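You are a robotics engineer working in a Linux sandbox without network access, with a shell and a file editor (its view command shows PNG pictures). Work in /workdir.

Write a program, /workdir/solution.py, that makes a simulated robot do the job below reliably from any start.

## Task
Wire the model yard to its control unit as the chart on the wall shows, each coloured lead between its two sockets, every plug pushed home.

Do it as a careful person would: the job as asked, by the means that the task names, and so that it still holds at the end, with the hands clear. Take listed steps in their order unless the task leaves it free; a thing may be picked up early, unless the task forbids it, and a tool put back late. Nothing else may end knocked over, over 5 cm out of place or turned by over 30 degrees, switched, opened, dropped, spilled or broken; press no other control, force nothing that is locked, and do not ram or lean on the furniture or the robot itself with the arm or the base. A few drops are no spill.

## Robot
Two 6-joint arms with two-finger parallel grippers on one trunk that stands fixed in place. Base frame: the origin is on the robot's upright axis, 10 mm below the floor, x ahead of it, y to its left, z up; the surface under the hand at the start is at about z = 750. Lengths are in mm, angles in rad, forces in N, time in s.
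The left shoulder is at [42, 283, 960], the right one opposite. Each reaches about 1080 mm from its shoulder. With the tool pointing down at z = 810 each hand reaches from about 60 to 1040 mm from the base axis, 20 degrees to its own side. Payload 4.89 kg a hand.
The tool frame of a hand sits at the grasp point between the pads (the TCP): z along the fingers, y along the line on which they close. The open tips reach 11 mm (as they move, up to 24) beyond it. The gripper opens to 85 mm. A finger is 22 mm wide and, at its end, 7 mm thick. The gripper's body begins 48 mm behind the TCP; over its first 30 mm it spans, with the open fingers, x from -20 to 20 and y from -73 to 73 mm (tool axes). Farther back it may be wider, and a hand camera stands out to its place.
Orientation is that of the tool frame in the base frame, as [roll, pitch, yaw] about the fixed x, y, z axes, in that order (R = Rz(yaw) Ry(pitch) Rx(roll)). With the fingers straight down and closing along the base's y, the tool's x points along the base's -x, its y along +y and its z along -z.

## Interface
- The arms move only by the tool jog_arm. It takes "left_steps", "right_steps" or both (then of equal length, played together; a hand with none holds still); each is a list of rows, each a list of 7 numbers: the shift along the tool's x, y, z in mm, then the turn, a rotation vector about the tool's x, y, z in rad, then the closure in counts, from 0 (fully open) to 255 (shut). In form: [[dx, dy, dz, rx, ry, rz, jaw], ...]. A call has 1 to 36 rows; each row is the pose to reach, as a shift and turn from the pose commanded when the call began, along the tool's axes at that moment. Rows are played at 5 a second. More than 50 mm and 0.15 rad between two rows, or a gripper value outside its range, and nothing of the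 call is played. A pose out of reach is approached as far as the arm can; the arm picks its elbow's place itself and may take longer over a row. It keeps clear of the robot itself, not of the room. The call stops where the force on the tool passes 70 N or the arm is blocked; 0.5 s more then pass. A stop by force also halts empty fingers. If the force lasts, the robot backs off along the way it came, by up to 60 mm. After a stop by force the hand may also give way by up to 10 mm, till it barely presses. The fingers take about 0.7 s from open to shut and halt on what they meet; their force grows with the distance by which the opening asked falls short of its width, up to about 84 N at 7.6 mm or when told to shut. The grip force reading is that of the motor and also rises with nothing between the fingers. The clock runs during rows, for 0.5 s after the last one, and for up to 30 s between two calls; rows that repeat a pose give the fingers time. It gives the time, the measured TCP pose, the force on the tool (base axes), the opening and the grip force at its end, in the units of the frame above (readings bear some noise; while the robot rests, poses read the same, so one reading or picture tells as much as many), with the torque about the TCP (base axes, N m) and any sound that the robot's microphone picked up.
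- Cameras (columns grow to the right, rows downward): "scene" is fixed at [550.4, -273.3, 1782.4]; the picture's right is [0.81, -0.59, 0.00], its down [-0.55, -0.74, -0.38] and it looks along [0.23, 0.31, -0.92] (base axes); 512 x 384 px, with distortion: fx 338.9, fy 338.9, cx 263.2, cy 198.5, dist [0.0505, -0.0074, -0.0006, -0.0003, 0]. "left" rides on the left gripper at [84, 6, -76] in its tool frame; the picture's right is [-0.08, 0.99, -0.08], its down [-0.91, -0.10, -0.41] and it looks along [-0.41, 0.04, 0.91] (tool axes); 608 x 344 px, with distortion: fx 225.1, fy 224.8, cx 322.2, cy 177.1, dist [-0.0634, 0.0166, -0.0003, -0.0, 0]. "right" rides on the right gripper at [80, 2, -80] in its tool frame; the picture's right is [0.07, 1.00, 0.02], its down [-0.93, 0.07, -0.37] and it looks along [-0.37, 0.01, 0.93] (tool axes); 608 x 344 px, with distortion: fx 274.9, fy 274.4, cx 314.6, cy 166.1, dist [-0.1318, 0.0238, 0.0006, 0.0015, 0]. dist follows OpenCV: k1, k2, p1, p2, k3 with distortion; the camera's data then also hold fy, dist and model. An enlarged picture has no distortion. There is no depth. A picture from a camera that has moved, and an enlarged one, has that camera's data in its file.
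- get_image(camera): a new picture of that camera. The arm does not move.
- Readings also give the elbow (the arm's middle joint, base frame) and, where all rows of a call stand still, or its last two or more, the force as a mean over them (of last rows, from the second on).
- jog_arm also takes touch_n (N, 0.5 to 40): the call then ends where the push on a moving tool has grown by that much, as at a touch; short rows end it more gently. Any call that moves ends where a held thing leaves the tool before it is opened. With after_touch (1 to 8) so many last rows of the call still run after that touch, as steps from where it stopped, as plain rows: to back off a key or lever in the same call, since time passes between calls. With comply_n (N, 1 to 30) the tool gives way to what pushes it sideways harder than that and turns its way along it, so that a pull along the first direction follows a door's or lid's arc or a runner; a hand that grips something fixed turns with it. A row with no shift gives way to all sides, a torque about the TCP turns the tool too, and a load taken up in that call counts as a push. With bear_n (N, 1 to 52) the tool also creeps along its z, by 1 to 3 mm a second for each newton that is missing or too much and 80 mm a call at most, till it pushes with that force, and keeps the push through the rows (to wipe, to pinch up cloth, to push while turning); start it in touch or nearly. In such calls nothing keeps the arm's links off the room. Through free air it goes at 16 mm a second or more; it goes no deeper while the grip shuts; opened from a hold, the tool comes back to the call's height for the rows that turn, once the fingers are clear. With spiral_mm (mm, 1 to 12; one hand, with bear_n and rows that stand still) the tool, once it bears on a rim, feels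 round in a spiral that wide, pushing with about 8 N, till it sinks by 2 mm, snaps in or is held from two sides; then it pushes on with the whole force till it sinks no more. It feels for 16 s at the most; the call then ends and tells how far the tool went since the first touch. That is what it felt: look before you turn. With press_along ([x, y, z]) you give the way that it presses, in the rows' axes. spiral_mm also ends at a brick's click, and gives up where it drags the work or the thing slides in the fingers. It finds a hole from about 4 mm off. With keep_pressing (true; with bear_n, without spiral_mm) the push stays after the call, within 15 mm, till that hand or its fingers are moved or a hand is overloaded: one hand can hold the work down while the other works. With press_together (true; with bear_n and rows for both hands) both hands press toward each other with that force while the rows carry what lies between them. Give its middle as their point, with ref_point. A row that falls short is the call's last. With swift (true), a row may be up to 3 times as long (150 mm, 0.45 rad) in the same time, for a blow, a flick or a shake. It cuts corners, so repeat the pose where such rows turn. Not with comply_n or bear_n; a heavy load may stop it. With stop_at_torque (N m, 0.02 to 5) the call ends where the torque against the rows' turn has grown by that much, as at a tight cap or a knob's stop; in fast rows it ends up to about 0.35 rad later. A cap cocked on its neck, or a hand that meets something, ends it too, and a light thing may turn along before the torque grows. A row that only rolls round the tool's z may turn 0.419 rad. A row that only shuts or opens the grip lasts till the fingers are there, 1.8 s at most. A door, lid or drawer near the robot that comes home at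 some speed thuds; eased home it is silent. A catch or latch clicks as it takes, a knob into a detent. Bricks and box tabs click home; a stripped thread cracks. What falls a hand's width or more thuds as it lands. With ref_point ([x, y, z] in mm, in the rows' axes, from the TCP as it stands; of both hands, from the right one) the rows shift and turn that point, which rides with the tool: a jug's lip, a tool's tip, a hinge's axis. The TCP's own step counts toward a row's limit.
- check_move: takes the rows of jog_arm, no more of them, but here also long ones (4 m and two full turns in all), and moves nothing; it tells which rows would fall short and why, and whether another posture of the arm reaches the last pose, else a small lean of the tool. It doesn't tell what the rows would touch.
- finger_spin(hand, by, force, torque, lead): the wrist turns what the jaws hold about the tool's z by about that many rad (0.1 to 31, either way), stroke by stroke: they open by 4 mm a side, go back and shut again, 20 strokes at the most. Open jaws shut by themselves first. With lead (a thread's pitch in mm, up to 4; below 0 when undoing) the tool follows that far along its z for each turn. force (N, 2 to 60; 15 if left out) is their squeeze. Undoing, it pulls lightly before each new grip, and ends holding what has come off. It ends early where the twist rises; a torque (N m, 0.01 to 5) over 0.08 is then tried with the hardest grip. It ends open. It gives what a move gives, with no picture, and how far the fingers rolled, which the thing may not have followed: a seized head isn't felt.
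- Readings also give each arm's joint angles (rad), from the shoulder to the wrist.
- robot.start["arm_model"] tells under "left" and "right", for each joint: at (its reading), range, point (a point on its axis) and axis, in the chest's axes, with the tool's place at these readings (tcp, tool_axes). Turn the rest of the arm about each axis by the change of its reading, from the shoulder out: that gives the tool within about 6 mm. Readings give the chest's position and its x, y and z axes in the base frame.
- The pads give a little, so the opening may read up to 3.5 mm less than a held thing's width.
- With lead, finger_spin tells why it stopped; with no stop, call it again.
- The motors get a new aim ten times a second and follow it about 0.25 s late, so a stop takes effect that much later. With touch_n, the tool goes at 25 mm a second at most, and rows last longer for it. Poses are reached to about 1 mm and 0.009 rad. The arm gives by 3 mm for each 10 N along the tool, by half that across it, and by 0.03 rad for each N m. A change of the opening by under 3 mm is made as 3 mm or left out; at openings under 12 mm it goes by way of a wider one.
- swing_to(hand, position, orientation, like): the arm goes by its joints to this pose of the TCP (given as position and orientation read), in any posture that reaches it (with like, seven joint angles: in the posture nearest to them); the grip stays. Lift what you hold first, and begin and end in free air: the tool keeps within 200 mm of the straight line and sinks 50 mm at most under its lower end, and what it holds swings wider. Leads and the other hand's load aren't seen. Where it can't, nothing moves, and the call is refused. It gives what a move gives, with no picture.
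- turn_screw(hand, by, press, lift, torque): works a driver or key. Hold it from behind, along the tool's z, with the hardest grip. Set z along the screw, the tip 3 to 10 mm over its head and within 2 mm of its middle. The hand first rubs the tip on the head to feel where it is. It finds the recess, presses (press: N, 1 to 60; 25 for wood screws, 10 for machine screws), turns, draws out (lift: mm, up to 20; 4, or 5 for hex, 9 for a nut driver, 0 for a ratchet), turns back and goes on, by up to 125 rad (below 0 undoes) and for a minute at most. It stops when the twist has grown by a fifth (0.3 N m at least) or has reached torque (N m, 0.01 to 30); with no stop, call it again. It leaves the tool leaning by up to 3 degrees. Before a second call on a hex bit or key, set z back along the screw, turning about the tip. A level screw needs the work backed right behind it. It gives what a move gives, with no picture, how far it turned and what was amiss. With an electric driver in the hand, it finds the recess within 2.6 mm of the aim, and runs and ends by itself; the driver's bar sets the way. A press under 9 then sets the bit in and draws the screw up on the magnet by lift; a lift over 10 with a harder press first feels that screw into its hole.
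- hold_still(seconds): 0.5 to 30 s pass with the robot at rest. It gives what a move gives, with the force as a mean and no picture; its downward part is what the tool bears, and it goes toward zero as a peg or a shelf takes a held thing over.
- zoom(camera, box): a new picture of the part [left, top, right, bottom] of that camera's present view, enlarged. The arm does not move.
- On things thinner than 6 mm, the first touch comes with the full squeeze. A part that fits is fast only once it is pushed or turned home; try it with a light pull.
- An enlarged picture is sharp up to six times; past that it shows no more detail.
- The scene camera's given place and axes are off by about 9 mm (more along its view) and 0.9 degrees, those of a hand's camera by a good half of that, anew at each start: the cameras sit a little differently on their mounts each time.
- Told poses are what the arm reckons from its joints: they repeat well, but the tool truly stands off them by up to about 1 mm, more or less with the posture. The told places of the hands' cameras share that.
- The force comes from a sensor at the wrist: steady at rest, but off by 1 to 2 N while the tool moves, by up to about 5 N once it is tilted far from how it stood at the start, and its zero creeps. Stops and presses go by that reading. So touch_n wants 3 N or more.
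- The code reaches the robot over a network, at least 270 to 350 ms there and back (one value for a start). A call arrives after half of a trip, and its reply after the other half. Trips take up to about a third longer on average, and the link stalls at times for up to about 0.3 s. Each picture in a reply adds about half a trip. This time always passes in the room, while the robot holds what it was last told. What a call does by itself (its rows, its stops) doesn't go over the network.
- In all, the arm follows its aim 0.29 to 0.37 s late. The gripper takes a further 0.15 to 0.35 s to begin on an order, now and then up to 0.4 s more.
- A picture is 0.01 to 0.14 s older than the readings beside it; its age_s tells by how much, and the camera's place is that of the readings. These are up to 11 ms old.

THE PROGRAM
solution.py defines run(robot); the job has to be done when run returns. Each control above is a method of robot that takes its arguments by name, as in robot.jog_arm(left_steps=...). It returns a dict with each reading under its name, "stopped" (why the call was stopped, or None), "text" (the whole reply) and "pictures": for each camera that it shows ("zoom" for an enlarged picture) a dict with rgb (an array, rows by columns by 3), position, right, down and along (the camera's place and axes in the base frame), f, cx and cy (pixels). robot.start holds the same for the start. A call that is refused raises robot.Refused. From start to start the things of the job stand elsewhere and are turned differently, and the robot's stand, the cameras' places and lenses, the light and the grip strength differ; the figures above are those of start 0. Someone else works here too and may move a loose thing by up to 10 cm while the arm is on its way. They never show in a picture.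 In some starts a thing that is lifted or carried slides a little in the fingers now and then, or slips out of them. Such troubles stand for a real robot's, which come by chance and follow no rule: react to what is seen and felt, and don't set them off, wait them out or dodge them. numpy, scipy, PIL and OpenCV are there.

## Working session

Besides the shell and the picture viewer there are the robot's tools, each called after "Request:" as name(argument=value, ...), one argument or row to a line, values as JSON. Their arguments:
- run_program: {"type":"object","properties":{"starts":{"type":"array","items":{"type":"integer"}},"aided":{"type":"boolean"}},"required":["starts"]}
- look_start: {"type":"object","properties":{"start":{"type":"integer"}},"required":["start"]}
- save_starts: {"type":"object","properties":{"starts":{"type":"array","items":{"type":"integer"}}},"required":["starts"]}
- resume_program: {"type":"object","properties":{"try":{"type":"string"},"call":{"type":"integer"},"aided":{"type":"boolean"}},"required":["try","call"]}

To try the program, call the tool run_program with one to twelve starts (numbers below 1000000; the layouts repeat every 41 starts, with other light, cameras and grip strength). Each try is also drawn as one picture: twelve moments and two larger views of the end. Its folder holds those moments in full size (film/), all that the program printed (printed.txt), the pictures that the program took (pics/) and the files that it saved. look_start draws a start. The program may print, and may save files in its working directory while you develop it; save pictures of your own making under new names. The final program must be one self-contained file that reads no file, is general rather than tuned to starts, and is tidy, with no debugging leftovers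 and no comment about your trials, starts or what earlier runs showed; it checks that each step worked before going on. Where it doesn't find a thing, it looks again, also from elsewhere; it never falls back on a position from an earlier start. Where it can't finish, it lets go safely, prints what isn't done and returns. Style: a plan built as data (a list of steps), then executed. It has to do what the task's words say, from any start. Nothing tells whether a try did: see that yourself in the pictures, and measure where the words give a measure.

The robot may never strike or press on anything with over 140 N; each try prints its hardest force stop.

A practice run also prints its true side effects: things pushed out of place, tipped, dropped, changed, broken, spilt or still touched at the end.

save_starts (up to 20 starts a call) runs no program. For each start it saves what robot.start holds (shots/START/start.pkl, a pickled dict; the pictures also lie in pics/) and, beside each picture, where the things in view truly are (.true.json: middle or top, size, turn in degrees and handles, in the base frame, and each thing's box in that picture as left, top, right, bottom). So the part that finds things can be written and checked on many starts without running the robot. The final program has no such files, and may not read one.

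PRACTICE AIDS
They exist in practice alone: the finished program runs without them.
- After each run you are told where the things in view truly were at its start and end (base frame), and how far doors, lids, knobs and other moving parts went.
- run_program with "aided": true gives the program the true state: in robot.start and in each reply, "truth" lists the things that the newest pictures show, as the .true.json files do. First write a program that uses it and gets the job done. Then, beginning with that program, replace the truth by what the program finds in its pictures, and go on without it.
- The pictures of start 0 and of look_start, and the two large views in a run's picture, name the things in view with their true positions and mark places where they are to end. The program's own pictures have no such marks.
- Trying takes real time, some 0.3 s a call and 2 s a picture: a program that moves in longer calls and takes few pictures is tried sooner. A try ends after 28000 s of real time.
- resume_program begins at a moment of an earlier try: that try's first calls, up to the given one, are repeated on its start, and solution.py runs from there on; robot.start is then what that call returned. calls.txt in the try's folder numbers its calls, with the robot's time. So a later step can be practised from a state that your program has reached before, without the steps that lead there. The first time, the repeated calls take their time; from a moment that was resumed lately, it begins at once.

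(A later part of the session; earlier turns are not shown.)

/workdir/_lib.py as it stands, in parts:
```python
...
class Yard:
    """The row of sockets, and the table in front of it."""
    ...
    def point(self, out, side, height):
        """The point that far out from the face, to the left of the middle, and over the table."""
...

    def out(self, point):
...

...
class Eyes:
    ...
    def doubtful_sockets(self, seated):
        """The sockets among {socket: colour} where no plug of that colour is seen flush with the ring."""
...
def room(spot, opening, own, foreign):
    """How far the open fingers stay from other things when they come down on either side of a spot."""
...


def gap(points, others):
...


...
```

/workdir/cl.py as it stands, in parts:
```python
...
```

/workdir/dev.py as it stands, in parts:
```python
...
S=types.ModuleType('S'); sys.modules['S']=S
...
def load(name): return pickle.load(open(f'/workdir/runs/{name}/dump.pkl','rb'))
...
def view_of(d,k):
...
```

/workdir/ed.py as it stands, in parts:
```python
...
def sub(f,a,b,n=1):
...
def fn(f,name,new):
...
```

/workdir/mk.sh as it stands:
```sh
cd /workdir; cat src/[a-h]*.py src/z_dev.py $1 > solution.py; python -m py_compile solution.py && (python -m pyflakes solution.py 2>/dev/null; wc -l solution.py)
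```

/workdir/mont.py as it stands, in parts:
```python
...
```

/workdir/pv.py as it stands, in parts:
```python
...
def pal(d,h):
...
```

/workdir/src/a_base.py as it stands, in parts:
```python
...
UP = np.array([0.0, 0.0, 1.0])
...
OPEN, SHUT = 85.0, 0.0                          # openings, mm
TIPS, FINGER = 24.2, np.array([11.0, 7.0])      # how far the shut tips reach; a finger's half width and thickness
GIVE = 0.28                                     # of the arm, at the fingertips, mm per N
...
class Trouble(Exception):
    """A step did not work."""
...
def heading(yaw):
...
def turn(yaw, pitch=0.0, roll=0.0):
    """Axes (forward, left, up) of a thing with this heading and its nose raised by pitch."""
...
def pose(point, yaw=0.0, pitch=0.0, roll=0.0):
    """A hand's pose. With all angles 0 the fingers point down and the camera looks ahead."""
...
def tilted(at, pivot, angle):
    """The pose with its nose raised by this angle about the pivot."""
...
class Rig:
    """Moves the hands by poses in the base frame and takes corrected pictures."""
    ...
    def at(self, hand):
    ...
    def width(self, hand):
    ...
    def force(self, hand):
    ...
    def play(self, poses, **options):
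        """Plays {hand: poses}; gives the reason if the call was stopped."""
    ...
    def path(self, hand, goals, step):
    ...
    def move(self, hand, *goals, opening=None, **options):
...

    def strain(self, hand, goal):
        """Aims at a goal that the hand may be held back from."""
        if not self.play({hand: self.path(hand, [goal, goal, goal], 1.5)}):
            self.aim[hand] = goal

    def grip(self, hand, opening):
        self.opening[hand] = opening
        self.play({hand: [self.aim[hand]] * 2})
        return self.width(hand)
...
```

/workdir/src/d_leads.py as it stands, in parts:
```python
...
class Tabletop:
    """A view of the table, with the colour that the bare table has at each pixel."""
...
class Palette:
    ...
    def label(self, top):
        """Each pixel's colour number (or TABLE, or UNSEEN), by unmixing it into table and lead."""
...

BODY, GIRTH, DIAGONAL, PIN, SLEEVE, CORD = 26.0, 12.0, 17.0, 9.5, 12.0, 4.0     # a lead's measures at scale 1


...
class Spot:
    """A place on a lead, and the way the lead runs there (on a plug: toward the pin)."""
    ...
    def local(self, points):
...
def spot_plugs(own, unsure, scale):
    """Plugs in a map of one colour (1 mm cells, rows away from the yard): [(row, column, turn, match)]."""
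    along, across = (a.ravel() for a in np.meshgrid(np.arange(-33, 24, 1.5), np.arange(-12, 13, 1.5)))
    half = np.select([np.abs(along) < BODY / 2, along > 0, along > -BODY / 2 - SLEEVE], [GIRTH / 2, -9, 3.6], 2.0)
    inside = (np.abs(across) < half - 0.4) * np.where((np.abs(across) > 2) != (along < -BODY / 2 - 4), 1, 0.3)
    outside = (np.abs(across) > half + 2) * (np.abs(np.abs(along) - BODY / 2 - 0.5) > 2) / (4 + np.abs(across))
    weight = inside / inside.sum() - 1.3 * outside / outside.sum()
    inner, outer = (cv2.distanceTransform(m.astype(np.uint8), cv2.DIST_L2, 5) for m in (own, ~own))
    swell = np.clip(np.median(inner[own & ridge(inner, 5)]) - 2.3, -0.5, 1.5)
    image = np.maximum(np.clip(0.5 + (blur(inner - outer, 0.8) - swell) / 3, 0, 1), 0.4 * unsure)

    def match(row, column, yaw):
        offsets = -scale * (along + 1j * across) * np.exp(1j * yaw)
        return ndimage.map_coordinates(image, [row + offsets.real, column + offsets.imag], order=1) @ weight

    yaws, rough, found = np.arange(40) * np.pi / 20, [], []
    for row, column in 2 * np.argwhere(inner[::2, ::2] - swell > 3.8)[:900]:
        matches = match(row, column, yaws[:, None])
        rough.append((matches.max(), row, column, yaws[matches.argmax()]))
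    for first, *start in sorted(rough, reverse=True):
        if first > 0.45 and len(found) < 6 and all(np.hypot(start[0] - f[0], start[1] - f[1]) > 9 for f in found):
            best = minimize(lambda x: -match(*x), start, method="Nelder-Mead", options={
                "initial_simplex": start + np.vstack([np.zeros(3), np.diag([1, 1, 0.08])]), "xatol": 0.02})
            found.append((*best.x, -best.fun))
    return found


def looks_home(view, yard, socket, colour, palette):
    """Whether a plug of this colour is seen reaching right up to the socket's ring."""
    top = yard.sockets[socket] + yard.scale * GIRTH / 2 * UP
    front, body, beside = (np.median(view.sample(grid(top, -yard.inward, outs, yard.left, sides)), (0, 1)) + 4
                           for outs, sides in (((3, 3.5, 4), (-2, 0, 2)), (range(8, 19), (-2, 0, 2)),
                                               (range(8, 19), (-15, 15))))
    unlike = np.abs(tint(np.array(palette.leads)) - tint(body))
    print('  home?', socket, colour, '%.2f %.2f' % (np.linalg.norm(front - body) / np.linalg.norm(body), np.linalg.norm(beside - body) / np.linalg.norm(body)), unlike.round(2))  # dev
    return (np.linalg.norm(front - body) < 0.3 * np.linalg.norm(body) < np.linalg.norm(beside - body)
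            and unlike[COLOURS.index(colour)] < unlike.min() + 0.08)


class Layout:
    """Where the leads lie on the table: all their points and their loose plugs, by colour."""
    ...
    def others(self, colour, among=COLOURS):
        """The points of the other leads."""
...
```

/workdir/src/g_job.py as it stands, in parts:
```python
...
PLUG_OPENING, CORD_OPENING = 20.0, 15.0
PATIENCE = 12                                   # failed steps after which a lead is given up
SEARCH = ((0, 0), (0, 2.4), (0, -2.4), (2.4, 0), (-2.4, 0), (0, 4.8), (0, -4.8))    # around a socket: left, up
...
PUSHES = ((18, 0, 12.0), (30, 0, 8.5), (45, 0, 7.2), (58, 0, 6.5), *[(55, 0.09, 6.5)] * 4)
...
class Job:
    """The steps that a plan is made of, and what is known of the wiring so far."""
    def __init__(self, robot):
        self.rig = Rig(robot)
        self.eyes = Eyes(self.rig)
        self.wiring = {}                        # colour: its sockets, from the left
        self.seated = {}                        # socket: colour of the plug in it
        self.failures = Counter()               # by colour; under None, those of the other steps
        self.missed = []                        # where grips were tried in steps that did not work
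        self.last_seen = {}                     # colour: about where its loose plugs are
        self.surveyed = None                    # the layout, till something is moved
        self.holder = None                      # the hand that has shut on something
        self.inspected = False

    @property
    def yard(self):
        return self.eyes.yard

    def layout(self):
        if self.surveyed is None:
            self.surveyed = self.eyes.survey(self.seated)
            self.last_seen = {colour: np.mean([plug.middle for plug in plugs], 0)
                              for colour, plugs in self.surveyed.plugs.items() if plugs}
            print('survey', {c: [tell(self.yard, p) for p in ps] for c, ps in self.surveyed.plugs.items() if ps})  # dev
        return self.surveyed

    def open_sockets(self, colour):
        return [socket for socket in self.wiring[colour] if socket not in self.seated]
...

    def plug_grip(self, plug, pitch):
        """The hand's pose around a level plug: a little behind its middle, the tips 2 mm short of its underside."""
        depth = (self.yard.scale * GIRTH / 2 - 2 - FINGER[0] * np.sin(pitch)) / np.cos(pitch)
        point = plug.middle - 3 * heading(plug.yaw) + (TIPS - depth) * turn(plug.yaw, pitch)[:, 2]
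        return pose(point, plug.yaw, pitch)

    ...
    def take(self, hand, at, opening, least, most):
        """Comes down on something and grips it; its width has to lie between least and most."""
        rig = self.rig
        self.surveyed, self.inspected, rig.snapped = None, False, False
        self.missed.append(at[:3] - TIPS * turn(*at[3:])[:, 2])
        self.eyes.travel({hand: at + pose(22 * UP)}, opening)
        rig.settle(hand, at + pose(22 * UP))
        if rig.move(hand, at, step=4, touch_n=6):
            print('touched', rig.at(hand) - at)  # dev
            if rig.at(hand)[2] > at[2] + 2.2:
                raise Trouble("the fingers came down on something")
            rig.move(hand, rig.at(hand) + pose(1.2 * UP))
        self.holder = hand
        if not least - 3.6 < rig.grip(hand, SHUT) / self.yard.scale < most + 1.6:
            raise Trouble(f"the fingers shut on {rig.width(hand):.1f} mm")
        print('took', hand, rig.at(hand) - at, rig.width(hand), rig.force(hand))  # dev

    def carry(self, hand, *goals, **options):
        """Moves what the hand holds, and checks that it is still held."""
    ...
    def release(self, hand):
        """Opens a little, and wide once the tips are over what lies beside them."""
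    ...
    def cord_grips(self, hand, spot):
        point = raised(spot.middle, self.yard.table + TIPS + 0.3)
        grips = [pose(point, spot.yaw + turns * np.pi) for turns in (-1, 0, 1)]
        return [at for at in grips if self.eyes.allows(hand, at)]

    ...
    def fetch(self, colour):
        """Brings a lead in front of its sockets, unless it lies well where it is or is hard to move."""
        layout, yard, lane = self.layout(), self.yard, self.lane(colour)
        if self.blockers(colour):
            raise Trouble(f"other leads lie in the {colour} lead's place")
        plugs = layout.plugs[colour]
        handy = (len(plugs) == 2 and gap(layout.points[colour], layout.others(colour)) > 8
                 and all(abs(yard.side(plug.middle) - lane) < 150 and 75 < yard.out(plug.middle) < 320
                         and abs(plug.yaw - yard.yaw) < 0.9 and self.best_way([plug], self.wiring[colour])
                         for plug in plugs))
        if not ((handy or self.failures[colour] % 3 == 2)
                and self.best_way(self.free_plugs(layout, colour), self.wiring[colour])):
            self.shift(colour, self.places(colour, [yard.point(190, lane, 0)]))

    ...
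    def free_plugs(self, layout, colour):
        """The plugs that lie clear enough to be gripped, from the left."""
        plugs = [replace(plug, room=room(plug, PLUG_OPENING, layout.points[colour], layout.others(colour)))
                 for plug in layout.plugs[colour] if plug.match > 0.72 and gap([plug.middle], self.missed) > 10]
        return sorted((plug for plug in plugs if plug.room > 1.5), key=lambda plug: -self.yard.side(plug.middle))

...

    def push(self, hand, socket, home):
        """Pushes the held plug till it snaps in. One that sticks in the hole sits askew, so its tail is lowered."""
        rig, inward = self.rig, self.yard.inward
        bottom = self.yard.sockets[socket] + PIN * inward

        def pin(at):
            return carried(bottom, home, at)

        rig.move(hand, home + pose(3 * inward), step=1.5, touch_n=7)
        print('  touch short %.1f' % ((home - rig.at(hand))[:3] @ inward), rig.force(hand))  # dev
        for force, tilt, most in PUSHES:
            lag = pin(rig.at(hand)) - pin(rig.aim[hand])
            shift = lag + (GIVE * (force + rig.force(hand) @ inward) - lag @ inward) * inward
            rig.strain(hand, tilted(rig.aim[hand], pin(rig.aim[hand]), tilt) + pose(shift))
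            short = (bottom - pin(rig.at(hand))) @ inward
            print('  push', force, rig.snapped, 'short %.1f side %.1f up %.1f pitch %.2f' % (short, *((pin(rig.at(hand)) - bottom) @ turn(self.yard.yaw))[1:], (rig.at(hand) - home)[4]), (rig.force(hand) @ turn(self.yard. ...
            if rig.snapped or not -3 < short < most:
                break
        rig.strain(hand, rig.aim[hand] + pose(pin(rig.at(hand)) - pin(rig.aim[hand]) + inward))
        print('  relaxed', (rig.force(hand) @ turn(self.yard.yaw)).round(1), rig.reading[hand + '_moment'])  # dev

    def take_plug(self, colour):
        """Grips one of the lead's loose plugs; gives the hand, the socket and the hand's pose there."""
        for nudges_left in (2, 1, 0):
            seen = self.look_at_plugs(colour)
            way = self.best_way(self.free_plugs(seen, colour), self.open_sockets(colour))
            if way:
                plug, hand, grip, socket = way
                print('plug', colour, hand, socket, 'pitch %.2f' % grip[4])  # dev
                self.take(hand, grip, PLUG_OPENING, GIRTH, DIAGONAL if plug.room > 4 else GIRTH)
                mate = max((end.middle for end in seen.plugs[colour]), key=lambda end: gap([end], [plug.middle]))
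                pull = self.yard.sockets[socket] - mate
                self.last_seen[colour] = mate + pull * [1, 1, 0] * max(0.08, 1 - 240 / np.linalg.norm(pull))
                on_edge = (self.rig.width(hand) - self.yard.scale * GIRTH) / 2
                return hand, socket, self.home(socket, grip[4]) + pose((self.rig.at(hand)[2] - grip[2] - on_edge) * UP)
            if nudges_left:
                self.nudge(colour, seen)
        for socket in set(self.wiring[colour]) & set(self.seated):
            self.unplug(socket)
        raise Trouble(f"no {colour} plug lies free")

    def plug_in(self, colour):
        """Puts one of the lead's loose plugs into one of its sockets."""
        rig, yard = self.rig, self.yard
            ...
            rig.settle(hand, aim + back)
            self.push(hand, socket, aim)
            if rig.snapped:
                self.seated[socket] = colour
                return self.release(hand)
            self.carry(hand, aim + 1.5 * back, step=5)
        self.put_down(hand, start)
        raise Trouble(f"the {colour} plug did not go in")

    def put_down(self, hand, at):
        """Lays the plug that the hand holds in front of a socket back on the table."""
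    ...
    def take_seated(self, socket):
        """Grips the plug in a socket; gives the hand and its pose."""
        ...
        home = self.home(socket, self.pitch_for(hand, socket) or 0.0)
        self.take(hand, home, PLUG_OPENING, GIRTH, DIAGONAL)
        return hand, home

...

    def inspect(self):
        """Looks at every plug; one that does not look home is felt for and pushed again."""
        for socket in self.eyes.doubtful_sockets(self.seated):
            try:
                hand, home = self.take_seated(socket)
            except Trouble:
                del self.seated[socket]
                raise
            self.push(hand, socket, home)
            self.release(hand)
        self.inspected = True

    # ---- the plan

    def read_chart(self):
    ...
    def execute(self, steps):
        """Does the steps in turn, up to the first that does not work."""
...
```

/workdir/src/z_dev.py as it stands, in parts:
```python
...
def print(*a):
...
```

View /workdir/view/m.png

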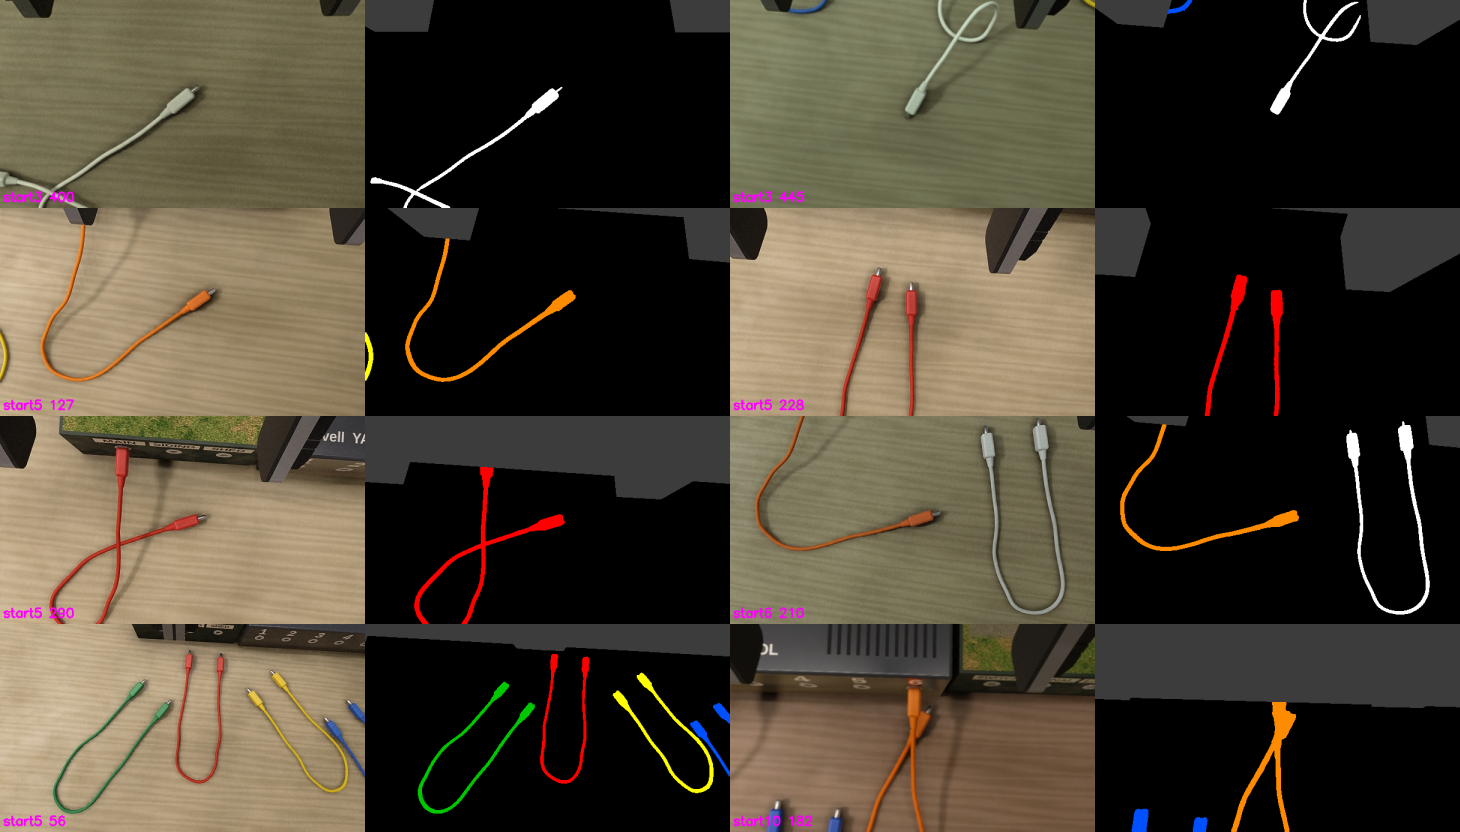

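```bash
cd /workdir && cat > t_scan.py <<'E'
from dev import *
from pv import pal
import re,glob
from multiprocessing import Pool
def one(name):
    d=load(name); y=S.Yard(d['sockets']); seated={}; out=[]; errs=[]
    for l in open(f'runs/{name}/log.txt'):
        m=re.match(r'\[(\d+)\] (.*)',l)
        if not m: continue
        p=re.match(r'plug (\w+) \w+ (\d+)',m[2])
        if p: last=p
        if re.search(r'push \d+ True',l): seated[int(last[2])]=last[1]
        p=re.match(r'scan (\w+) (\S+) (\S+)',m[2])
        if not p: continue
        k=int(m[1]); c=p[1]; v=view_of(d,k); mid=y.point(float(p[2]),float(p[3]),5)
        L=S.Layout(y,[(v,pal(d,v.hand).label(S.Tabletop(v,y)))],seated)
        T=[np.array(t['centre']) for t in v.truth or [] if t['name']==c+' plug' and t['centre'][2]<y.table+25]
        for q in L.plugs[c]:
            r=S.room(q,20,L.points[c],L.others(c)); e=q.local(min(T,key=lambda t:np.linalg.norm(t-q.middle))) if T else np.array([-1.2,0])
            errs.append([*e,q.match])
            if q.match<0.85 or r<1.5 or abs(e[0]+1.2)>2 or abs(e[1])>2: out.append(f'{name[4:]} {k} {c} m{q.match:.2f} room {r:.0f} err {e} off {np.linalg.norm(q.middle-mid):.0f}')
        for t in T:
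            if np.linalg.norm(t-mid)<70 and S.gap([t],[q.middle for q in L.plugs[c]])>8: out.append(f'{name[4:]} {k} {c} MISSED')
    return out,errs
if __name__=='__main__':
    R=Pool(2).map(one,[n[5:] for n in sorted(glob.glob(f'runs/{sys.argv[1]}_start*'))])
    for o,e in R: print('\n'.join(o))
    E=np.vstack([e for o,e in R]); print(len(E),np.percentile(E,[2,10,50,90,98],axis=0).T)
E
python t_scan.py 017
```

```text
start10 182 orange m0.65 room 21 err [-1.4   0.97] off 4
start10 461 yellow m0.93 room 10 err [ 0.97 -0.51] off 1
start10 696 orange MISSED
start2 437 white m0.72 room -5 err [-1.2  0. ] off 8
start2 437 white m0.69 room -6 err [-1.2  0. ] off 9
start2 450 white m0.78 room -4 err [-1.2  0. ] off 17
start2 450 white m0.77 room -3 err [-1.2  0. ] off 4
start2 461 white m0.78 room -2 err [-1.2  0. ] off 4
start2 461 white m0.78 room -3 err [-1.2  0. ] off 21
start2 491 white m0.74 room -5 err [-1.2  0. ] off 13
start2 491 white m0.73 room -3 err [-1.2  0. ] off 7
start2 502 white m0.73 room -4 err [-1.2  0. ] off 2
start2 502 white m0.72 room -6 err [-1.2  0. ] off 20
start3 269 yellow m0.95 room -6 err [-0.49 -0.2 ] off 16
start3 269 yellow m0.94 room -5 err [-1.02 -0.9 ] off 6
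start3 342 blue m0.82 room 50 err [-1.25 -0.28] off 36
start3 398 white m0.74 room 50 err [-1.2  0. ] off 178
start3 443 white m0.81 room 50 err [-1.2  0. ] off 150
start4 123 red m0.78 room 14 err [-1.04  1.23] off 52
start4 123 red m0.65 room 11 err [-3.38  0.69] off 85
start48 299 yellow m0.97 room 0 err [-0.73 -0.17] off 41
start49 121 red m0.93 room 50 err [ 0.86 -0.17] off 41
start49 151 red m0.57 room 50 err [ 6.1  -0.61] off 154
start49 321 orange m0.96 room 50 err [1.03 0.36] off 19
start49 510 green m0.85 room 12 err [-0.21 -0.08] off 30
start5 481 white m0.85 room -11 err [-1.2  0. ] off 79
start5 511 white m0.85 room -3 err [-1.2  0. ] off 1
start6 98 red m0.74 room 7 err [ 1.82 -0.29] off 109
start6 128 red m0.60 room 33 err [ 3.67 -1.23] off 112
start6 406 green m0.94 room 50 err [0.84 0.29] off 37
start9 450 green m0.96 room -2 err [-0.83 -1.54] off 107
start9 459 green m0.99 room -1 err [-1.06 -0.99] off 1
start9 530 white m0.85 room 21 err [-1.2  0. ] off 36
255 [[-2.16 -1.48 -0.88  0.12  0.86]
 [-1.22 -0.56  0.    0.9   1.25]
 [ 0.72  0.86  0.95  0.98  0.99]]
```

```bash
cd /workdir && python cl.py 017_start1 130 137; python cl.py 017_start49 184 190; python - <<'E'
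from ed import *
fn('a_base.py','strain','''
    def strain(self, hand, goal):
        """Aims at a goal that the hand may be held back from; gives the reason if stopped."""
        stopped = self.play({hand: self.path(hand, [goal, goal, goal], 1.5)})
        if not stopped:
            self.aim[hand] = goal
        return stopped
''')
sub('d_leads.py','''BODY, GIRTH, DIAGONAL, PIN, SLEEVE, CORD = 26.0, 12.0, 17.0, 9.5, 12.0, 4.0     # a lead's measures at scale 1
''','''PIN, BODY, SLEEVE = 9.5, 26.0, 12.0             # lengths of a plug's parts, at scale 1
GIRTH, DIAGONAL, NECK, CORD = 12.0, 17.0, 7.2, 4.0      # widths of its body (flat, on edge), its sleeve and the cord
''')
sub('d_leads.py','''    half = np.select([np.abs(along) < BODY / 2, along > 0, along > -BODY / 2 - SLEEVE], [GIRTH / 2, -9, 3.6], 2.0)''','''    half = np.select([np.abs(along) < BODY / 2, along > 0, along > -BODY / 2 - SLEEVE], [GIRTH, -18, NECK], CORD) / 2''')
sub('d_leads.py','''(np.linalg.norm(front - body) / np.linalg.norm(body), np.linalg.norm(beside''','''(np.linalg.norm(front - body) / np.linalg.norm(np.maximum(body, palette.table)), np.linalg.norm(beside''')
sub('d_leads.py','''    return (np.linalg.norm(front - body) < 0.3 * np.linalg.norm(body) < np.linalg.norm(beside - body)
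''','''    return (np.linalg.norm(front - body) < 0.3 * np.linalg.norm(np.maximum(body, palette.table))
            and np.linalg.norm(beside - body) > 0.3 * np.linalg.norm(body)
''')
sub('g_job.py','''        self.inspected = False

''','''        self.by_sleeve = False                  # whether the grip is too weak to push a plug by its sides
        self.inspected = False

''')
fn('g_job.py','plug_grip','''
    def hold_on(self, plug):
        """Where a plug is gripped: a little behind its middle, or right behind its body."""
        back = self.yard.scale * BODY / 2 + FINGER[0] + 2.5 if self.by_sleeve else 3
        return Spot(plug.middle - back * heading(plug.yaw), plug.yaw)

    def plug_grip(self, plug, pitch):
        """The hand's pose around a level plug, the tips 2 mm short of its underside."""
        depth = (self.yard.scale * GIRTH / 2 - 2 - FINGER[0] * np.sin(pitch)) / np.cos(pitch)
        return pose(self.hold_on(plug).middle + (TIPS - depth) * turn(plug.yaw, pitch)[:, 2], plug.yaw, pitch)
''')
sub('g_job.py','room=room(plug, PLUG_OPENING, layout.points[colour], layout.others(colour)))','room=room(self.hold_on(plug), PLUG_OPENING, layout.points[colour], layout.others(colour)))')
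sub('g_job.py','''                self.take(hand, grip, PLUG_OPENING, GIRTH, DIAGONAL if plug.room > 4 else GIRTH)
''','''                self.take(hand, grip, PLUG_OPENING, NECK if self.by_sleeve else GIRTH,
                          DIAGONAL if plug.room > 4 else GIRTH)
''')
sub('g_job.py','self.take(hand, home, PLUG_OPENING, GIRTH, DIAGONAL)','self.take(hand, home, PLUG_OPENING, NECK if self.by_sleeve else GIRTH, DIAGONAL)')
sub('g_job.py','on_edge = (self.rig.width(hand) - self.yard.scale * GIRTH) / 2','on_edge = max(0, self.rig.width(hand) - self.yard.scale * GIRTH) / 2')
sub('g_job.py','75 < yard.out(plug.middle) < 320','115 < yard.out(plug.middle) < 320')
sub('g_job.py','def push(self, hand, socket, home):','def push(self, hand, socket, home, stages=PUSHES):')
sub('g_job.py','for force, tilt, most in PUSHES:','for force, tilt, most in stages:')
sub('g_job.py','            rig.strain(hand, tilted(','            stopped = rig.strain(hand, tilted(')
sub('g_job.py','if rig.snapped or not -3 < short < most:','if rig.snapped or stopped or not -SLIDE < short < most:')
sub('g_job.py','''rig.reading[hand + '_moment'])  # dev
''','''rig.reading[hand + '_moment'])  # dev
        return short
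''')
sub('g_job.py','''"""Pushes the held plug till it snaps in. One that sticks in the hole sits askew, so its tail is lowered."""''','''"""Pushes the held plug till it snaps in; gives how far short of home the hand stays.

        A plug that sticks in the hole sits askew, so its tail is lowered."""''')
sub('g_job.py','''PATIENCE = 12 ''','''SLIDE = 2.5                                     # a hand that gets this far past home has slid along the plug
PATIENCE = 12 ''')
sub('g_job.py','''            self.push(hand, socket, aim)
''','''            short = self.push(hand, socket, aim)
''')
sub('g_job.py','''            self.carry(hand, aim + 1.5 * back, step=5)
''','''            self.carry(hand, aim + 1.5 * back, step=5)
            if short <= -SLIDE:
                self.by_sleeve = not self.by_sleeve
                break
''')
fn('g_job.py','inspect','''
    def inspect(self):
        """Looks at every plug; one that does not look home is felt for and pushed again."""
        for socket in self.eyes.doubtful_sockets(self.seated):
            try:
                hand, home = self.take_seated(socket)
            except Trouble:
                if self.holder and self.rig.width(self.holder) < NECK:
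                    del self.seated[socket]
                raise
            self.push(hand, socket, home, PUSHES[:3])
            self.release(hand)
        self.inspected = True
''')
E
cat > x_weak.py <<'E'


_take = Job.take
_grip = Rig.grip
def take(self, hand, at, opening, least, most):
    self.rig.weak = None if least < 5 else least * self.yard.scale - 1.3
    _take(self, hand, at, opening, least, most)
    print('finger force', self.rig.reading[hand + '_finger_force'])
def grip(self, hand, opening):
    return _grip(self, hand, self.weak if opening == SHUT and self.weak else opening)
Job.take, Rig.grip = take, grip
def two(self):
    for _ in range(4):
        if self.open_sockets('orange'): self.execute([(self.plug_in, 'orange')])
Job.two = two
E
echo '[["010_start4",187,[["two"]]]]' > resume.json; sh mk.sh "x_res.py x_weak.py"
```

```text
130 l o276.6 s78.5 h25.0 y-1.52 p-0.00 w15.2 F[ 0. -1.  0.] n6   
131 l o276.6 s78.5 h25.1 y-1.52 p-0.00 w1.7 F[-0. -1.  1.] n2   
132 l o186.1 s65.4 h279.1 y-1.52 p-0.00 w1.3 F[-0.  0. -0.] n14   
133 l o280.7 s-126.1 h277.9 y-1.68 p-0.01 w0.7 F[-0. -0. -0.] n11   
134 l o461.8 s-70.3 h27.4 y-1.68 p-0.01 w0.0 F[-0. -0. -0.] n24   
135 l o461.2 s-71.0 h27.4 y-1.68 p-0.01 w0.0 F[-0. -0. -0.] n1   
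136 l o461.2 s-70.8 h27.5 y-1.68 p-0.01 w14.9 F[-0.  0. -0.] n2   
137 l o461.2 s-70.8 h41.6 y-1.68 p-0.01 w14.9 F[ 0. -0. -1.] n2   
184 l o290.4 s-96.5 h24.5 y-1.42 p-0.01 w15.2 F[-0.  0. -0.] n6   
185 l o290.4 s-96.5 h24.8 y-1.42 p-0.01 w2.3 F[-0.  0.  1.] n2   
186 l o198.6 s-90.7 h277.8 y-1.42 p-0.01 w1.7 F[ 0.  1. -1.] n14   
187 l o264.6 s224.2 h278.6 y-1.49 p-0.00 w0.7 F[-0. -0.  0.] n17   
188 l o452.9 s225.3 h28.8 y-1.49 p-0.00 w0.0 F[0. 0. 0.] n24   
189 l o452.0 s225.5 h30.2 y-1.49 p-0.00 w0.0 F[0. 0. 0.] n1   
190 l o451.9 s225.4 h30.2 y-1.49 p-0.01 w14.9 F[-0.  0. -0.] n2   
1376 solution.py
```

Request:
resume_program(
  try="010_start4",
  call=187,
  aided=true,
)

```text
start 4: the program ran to its end; ended at 620 s after 110 calls; force stops 0; side effects: none; picture: runs/018_start4/film.png
truly, at the start (base frame, mm): green lead middle [786.0, 172.0, 740.0]; green plug middle [886.0, 120.0, 743.0], turned -132.0 degrees; green plug middle [849.0, 78.0, 743.0], turned -132.0 degrees; red lead middle [653.0, -45.0, 740.0]; red plug middle [757.0, -2.0, 743.0], turned -82.0 degrees; red plug middle [765.0, -57.0, 743.0], turned -82.0 degrees; yellow lead middle [700.0, -158.0, 740.0]; yellow plug middle [813.0, -145.0, 743.0], turned -94.0 degrees; yellow plug middle [803.0, -197.0, 743.0], turned -99.0 degrees; blue lead middle [665.0, -291.0, 745.0]; blue plug middle [769.0, -264.0, 746.0], turned 115.0 degrees; blue plug middle [766.0, -288.0, 745.0], turned 77.0 degrees; orange lead middle [713.0, -308.0, 740.0]; orange plug middle [825.0, -324.0, 743.0], turned -113.0 degrees; orange plug middle [802.0, -375.0, 743.0], turned -113.0 degrees; white lead middle [619.0, -429.0, 740.0]
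truly, at the end (base frame, mm): green lead middle [625.0, 209.0, 740.0]; green plug middle [733.0, 197.0, 743.0], turned -120.0 degrees; green plug middle [715.0, 131.0, 743.0], turned -107.0 degrees; red lead middle [826.0, -22.0, 760.0]; red plug middle [946.0, 56.0, 780.0], turned -105.0 degrees; red plug middle [887.0, -150.0, 780.0], turned -105.0 degrees; yellow lead middle [531.0, -176.0, 741.0]; yellow plug middle [636.0, -179.0, 743.0], turned -108.0 degrees; yellow plug middle [638.0, -196.0, 744.0], turned -81.0 degrees; blue lead middle [538.0, -35.0, 742.0]; blue plug middle [623.0, -150.0, 745.0], turned 54.0 degrees; blue plug middle [638.0, 73.0, 743.0], turned 132.0 degrees; orange lead middle [738.0, -396.0, 761.0]; orange plug middle [799.0, -496.0, 779.0], turned -105.0 degrees; orange plug middle [838.0, -334.0, 780.0], turned -104.0 degrees; white lead middle [469.0, -503.0, 741.0]
```

```bash
cd /workdir && cut -c1-130 runs/018_start4/log.txt | head -70
```

```text
[0] resumed 010_start4 187 {4: 'red', 0: 'red'}
[0] == 388s two
[0] == 388s plug_in orange
[2] scan orange 195 -195 [('o241 s-279 a-59 m0.96', 18), ('o194 s-237 a-7 m0.96', 26)]
[4] scan orange 218 -258 [('o241 s-279 a-59 m0.95', 20), ('o193 s-237 a-7 m0.93', 27)]
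[4] plug orange right 8 pitch 0.00
[8] took right [ 0.751 -0.141  0.06   0.002 -0.003 -0.002] 11.2 [ 0.4 -0.5  0. ]
[8] finger force 12.8
[13]   touch short 6.7 [ 0.   0.3 -0.4]
[14]   push 18 False short 6.0 side 0.3 up -0.5 pitch -0.01 [-12.5  -0.7   0.2] 11.2
[15]   push 30 False short 4.1 side -0.1 up -0.7 pitch -0.02 [-20.4  -2.3   2.6] 11.5
[16]   push 45 False short -1.4 side 0.0 up -2.5 pitch -0.03 [-22.5  -2.   -0.3] 11.5
[17]   push 58 False short -3.5 side 0.0 up -2.6 pitch -0.01 [-53.9  -6.9   6.1] 11.2
[18]   relaxed [-5.  -0.2 -0.2] [0.0, -0.21, -0.09]
[26] plug_in: the orange plug did not go in
[26] == 447s plug_in orange
[32] survey {'orange': ['o227 s-272 a-69 m0.91', 'o203 s-240 a-15 m0.88'], 'yellow': ['o245 s-39 a25 m0.88', 'o251 s-18 a2 m0.86']
[35] scan orange 215 -256 [('o227 s-271 a-69 m0.97', 9), ('o203 s-240 a-15 m0.94', 7)]
[35] nudge orange right o276 s-219 a-19 m0.00 [17.5   30.311  0.   ]
[41] took right [ 0.383  0.214 -0.84  -0.004 -0.005  0.002] 0.8 [-0.1 -0.4 -0.2]
[41] finger force 87.0
[48] scan orange 194 -206 [('o233 s-263 a-66 m0.98', 26), ('o196 s-211 a-20 m0.95', 24)]
[48] plug orange right 8 pitch 0.00
[51] took right [-0.01   0.303 -1.04   0.003 -0.002  0.   ] 7.5 [ 0.4 -1.3  0. ]
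[51] finger force 69.4
[56]   touch short 7.0 [ 1.3  0.3 -1.2]
[57]   push 18 False short 6.9 side 0.4 up -0.9 pitch -0.01 [-13.5  -0.5   2.2] 7.5
[58]   push 30 False short 5.2 side 0.5 up -1.4 pitch -0.02 [-23.4  -1.    3.6] 7.5
[59]   push 45 False short 3.9 side 1.1 up -3.5 pitch -0.03 [-35.9  -2.    3.7] 7.5
[60]   push 58 False short 3.4 side 1.3 up -5.9 pitch -0.04 [-50.9  -3.9   6.1] 7.5
[61]   push 55 False short 2.7 side 1.4 up -5.1 pitch 0.04 [-58.   -4.5  14.1] 7.5
[62]   push 55 False short 2.8 side 1.4 up -1.7 pitch 0.14 [-57.4  -6.1  18.2] 7.5
[63]   push 55 False short 3.5 side 1.4 up 1.3 pitch 0.23 [-55.2  -6.1  16.7] 7.5
[64]   push 55 False short 4.2 side 1.2 up 4.1 pitch 0.31 [-57.4  -5.4  16.7] 7.5
[65]   relaxed [-3.6 -0.3  2.4] [0.09, 0.28, -0.15]
[68]   touch short 7.4 [ 0.9  0.3 -1.1]
[69]   push 18 False short 7.2 side 0.6 up 0.0 pitch -0.01 [-15.   -0.7   2. ] 7.5
[70]   push 30 False short 7.1 side 0.7 up -0.2 pitch -0.01 [-27.4  -2.1   6.5] 7.5
[71]   push 45 False short 3.6 side 1.3 up -0.9 pitch -0.02 [-32.9  -1.8   6.1] 7.5
[72]   push 58 True short 0.1 side 1.2 up -4.3 pitch -0.03 [-40.1  -2.8   3.9] 7.5
[73]   relaxed [-3.6 -2.1  3. ] [-0.03, -0.02, 0.01]
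[77] == 550s plug_in orange
[79] scan orange 204 -245 [('o193 s-225 a-124 m0.95', 50)]
[79] plug orange right 11 pitch 0.00
[82] took right [ 0.221 -0.171 -0.44   0.005 -0.004  0.002] 7.5 [-0.1  0.2 -0.2]
[82] finger force 11.9
[88]   touch short 9.4 [-1.5  0.5 -0.8]
[89]   push 18 False short 8.3 side -0.1 up -1.6 pitch -0.01 [-12.4   0.7  -0.7] 7.5
[90]   push 30 False short 6.0 side 0.1 up -3.6 pitch -0.02 [-17.9   0.1  -3.7] 7.5
[91]   push 45 False short 3.6 side -0.0 up -5.4 pitch -0.03 [-37.   -1.6   0.6] 8.0
[92]   push 58 False short 3.3 side 0.0 up -7.1 pitch -0.04 [-53.2  -1.7   6.3] 7.5
[93]   push 55 False short 3.0 side 0.1 up -4.0 pitch 0.06 [-56.6  -2.   15.2] 8.0
[94]   push 55 False short 3.0 side 0.4 up -1.1 pitch 0.14 [-56.2  -1.7  13.5] 8.0
[95]   push 55 False short 3.8 side 0.2 up 1.8 pitch 0.23 [-60.8  -2.2  14.3] 8.0
[96]   push 55 False short 4.9 side -0.0 up 5.0 pitch 0.33 [-57.   -1.6  12.3] 8.0
[97]   relaxed [-11.2   1.4  -1.1] [0.07, 0.11, 0.03]
[102]   touch short 8.8 [-1.8  0.3  0.1]
[103]   push 18 False short 7.8 side 0.3 up -0.7 pitch -0.01 [-13.1  -0.6   2. ] 7.5
[104]   push 30 False short 5.2 side 0.1 up -2.2 pitch -0.02 [-18.1  -0.   -0.3] 8.0
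[105]   push 45 True short -0.2 side -0.1 up -4.1 pitch -0.02 [-26.2  -0.5   0.6] 8.0
[106]   relaxed [-5.7  0.9 -0.7] [0.07, 0.09, -0.03]
[110] END 620.1 4 False Counter({None: 108, 'snap': 2})
```

```bash
cd /workdir && cat > t_cord.py <<'E'
from dev import *
import re,glob
R=[]
for name in sorted(glob.glob(f'runs/{sys.argv[1]}_start*')):
    d=load(name[5:]); y=S.Yard(d['sockets']); tt=[t['foot_top_z'][0] for t in d['start'].get('truth',[]) if 'foot_top_z' in t]
    r=[]
    for m in re.finditer(r'shift .*\n(?:.*touched.*\n)?\[(\d+)\] took (\w+)',open(name+'/log.txt').read()):
        k,h=int(m[1]),m[2]; st=[d['calls'][k-1+j]['state'] for j in range(4)]
        r.append([st[0][h+'_position'][2]-y.table,st[0][h+'_ft_force'][2]]+[s[h+'_grip_width'] for s in st])
    r=np.array(r); print(name[9:],'table err',np.round(y.table-np.median(tt),1) if tt else '',' '.join('%.1f/%.0f:%.1f>%.1f'%(a[0],a[1],a[2],a[4]) for a in r[np.argsort(r[:,0])]))
E
python t_cord.py 017
```

```text
start1 table err 0.5 24.4/1:2.3>2.3 24.5/-0:2.3>2.3 24.6/1:2.3>2.3 24.6/1:2.3>2.0 24.8/0:2.0>1.7 25.0/0:2.6>2.6 25.1/1:1.7>0.7 25.3/0:2.0>1.7 25.4/-0:1.7>1.3
start10 table err 0.1 24.5/0:2.8>2.8 24.7/0:2.8>2.4 24.8/1:2.8>1.2 24.8/0:2.8>2.4 24.9/1:2.8>2.4 25.0/-1:3.2>2.8 25.1/-0:2.8>2.4 25.4/0:2.4>2.4
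start2 table err 0.4 24.1/1:2.8>2.0 24.1/-0:2.8>2.8 24.2/-0:2.4>2.4 24.3/0:2.8>2.4 24.4/0:2.4>0.8 24.5/0:1.6>1.6 24.5/-0:2.4>2.0 24.6/-0:2.0>2.0 24.7/0:2.4>2.0 24.7/0:2.4>1.6 24.9/2:2.4>2.0 25.4/0:2.4>2.4
start3 table err 0.6 23.8/-0:2.8>2.5 24.1/-0:1.6>1.6 24.4/-1:2.8>2.5 24.4/-0:2.8>2.5 24.4/0:2.8>2.8 24.5/0:2.8>2.5 24.5/1:2.8>2.5 24.9/-1:2.5>1.9 25.1/0:2.5>1.9
start4 table err -0.1 24.4/-1:2.5>2.5 24.5/3:2.5>2.5 24.6/-0:2.8>2.8 24.6/2:2.8>2.5 24.7/-0:2.8>2.8 24.8/0:2.5>2.5 24.9/1:2.8>2.5 25.0/0:2.8>2.5 25.2/3:2.5>2.5 25.6/-0:2.5>2.0
start48 table err 0.1 24.3/1:3.1>2.9 24.3/-0:2.1>2.1 24.3/0:3.1>3.1 24.5/1:3.1>2.9 24.6/0:3.1>3.1 25.0/1:2.9>2.9 25.0/1:3.1>3.1 25.1/0:2.9>2.3 25.1/1:2.9>2.3
start49 table err -0.5 24.4/1:2.0>2.0 24.6/1:2.6>2.3 24.7/0:1.3>1.3 24.8/1:2.3>0.7 24.8/-0:2.6>2.3 25.1/-0:1.3>1.3 25.2/0:2.3>2.3 25.3/2:2.3>2.3 25.3/0:2.3>2.3 25.6/2:2.3>2.3
start5 table err 1.0 24.0/0:2.8>2.8 24.1/1:2.8>2.4 24.2/1:2.8>2.0 24.4/0:2.8>2.4 24.5/1:2.8>2.4 24.6/0:2.8>2.0 24.7/2:2.4>2.0 25.1/1:2.4>2.4
start6 table err 0.2 24.1/1:2.4>2.4 24.5/0:2.8>2.8 24.5/0:2.8>2.4 24.5/1:2.8>2.4 24.8/0:2.8>2.8 24.9/0:2.8>2.8 25.0/2:2.8>2.4 25.0/0:2.4>1.2 25.2/1:2.4>1.2
start9 table err 1.4 23.7/0:2.9>2.9 23.9/0:2.9>2.9 24.3/0:2.9>2.9 24.3/0:2.9>2.3 24.5/0:2.9>2.9 24.6/0:2.3>2.3 24.6/1:2.9>2.9 24.9/1:2.0>1.7
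```

```bash
cd /workdir && python - <<'E'
from ed import *
sub('g_job.py','self.yard.table + TIPS + 0.3','self.yard.table + TIPS - 0.7')
sub('g_job.py','''        if rig.move(hand, at, step=4, touch_n=6):
            print('touched', rig.at(hand) - at)  # dev
            if rig.at(hand)[2] > at[2] + 2.2:
                raise Trouble("the fingers came down on something")
            rig.move(hand, rig.at(hand) + pose(1.2 * UP))
''','''        if rig.move(hand, at, step=4, touch_n=6) and rig.at(hand)[2] > at[2] + 2.6:
            raise Trouble("the fingers came down on something")
''')
sub('g_job.py','''        self.by_sleeve = False                  # whether the grip is too weak to push a plug by its sides
''','''        self.slides = 0                         # pushes in which the fingers slid along the plug
''')
sub('g_job.py','''    def layout(self):''','''    @property
    def by_sleeve(self):
        """Whether the grip is too weak to push a plug by its sides."""
        return self.slides >= 2

    def layout(self):''')
sub('g_job.py','self.by_sleeve = not self.by_sleeve','self.slides += 1')
sub('g_job.py','''            shift = lag + (GIVE * (force + rig.force(hand) @ inward) - lag @ inward) * inward
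''','''            sideways = 0 if self.by_sleeve else lag - lag @ inward * inward
            shift = sideways + GIVE * (force + rig.force(hand) @ inward) * inward
''')
E
sh mk.sh
```

```text
1328 solution.py
```

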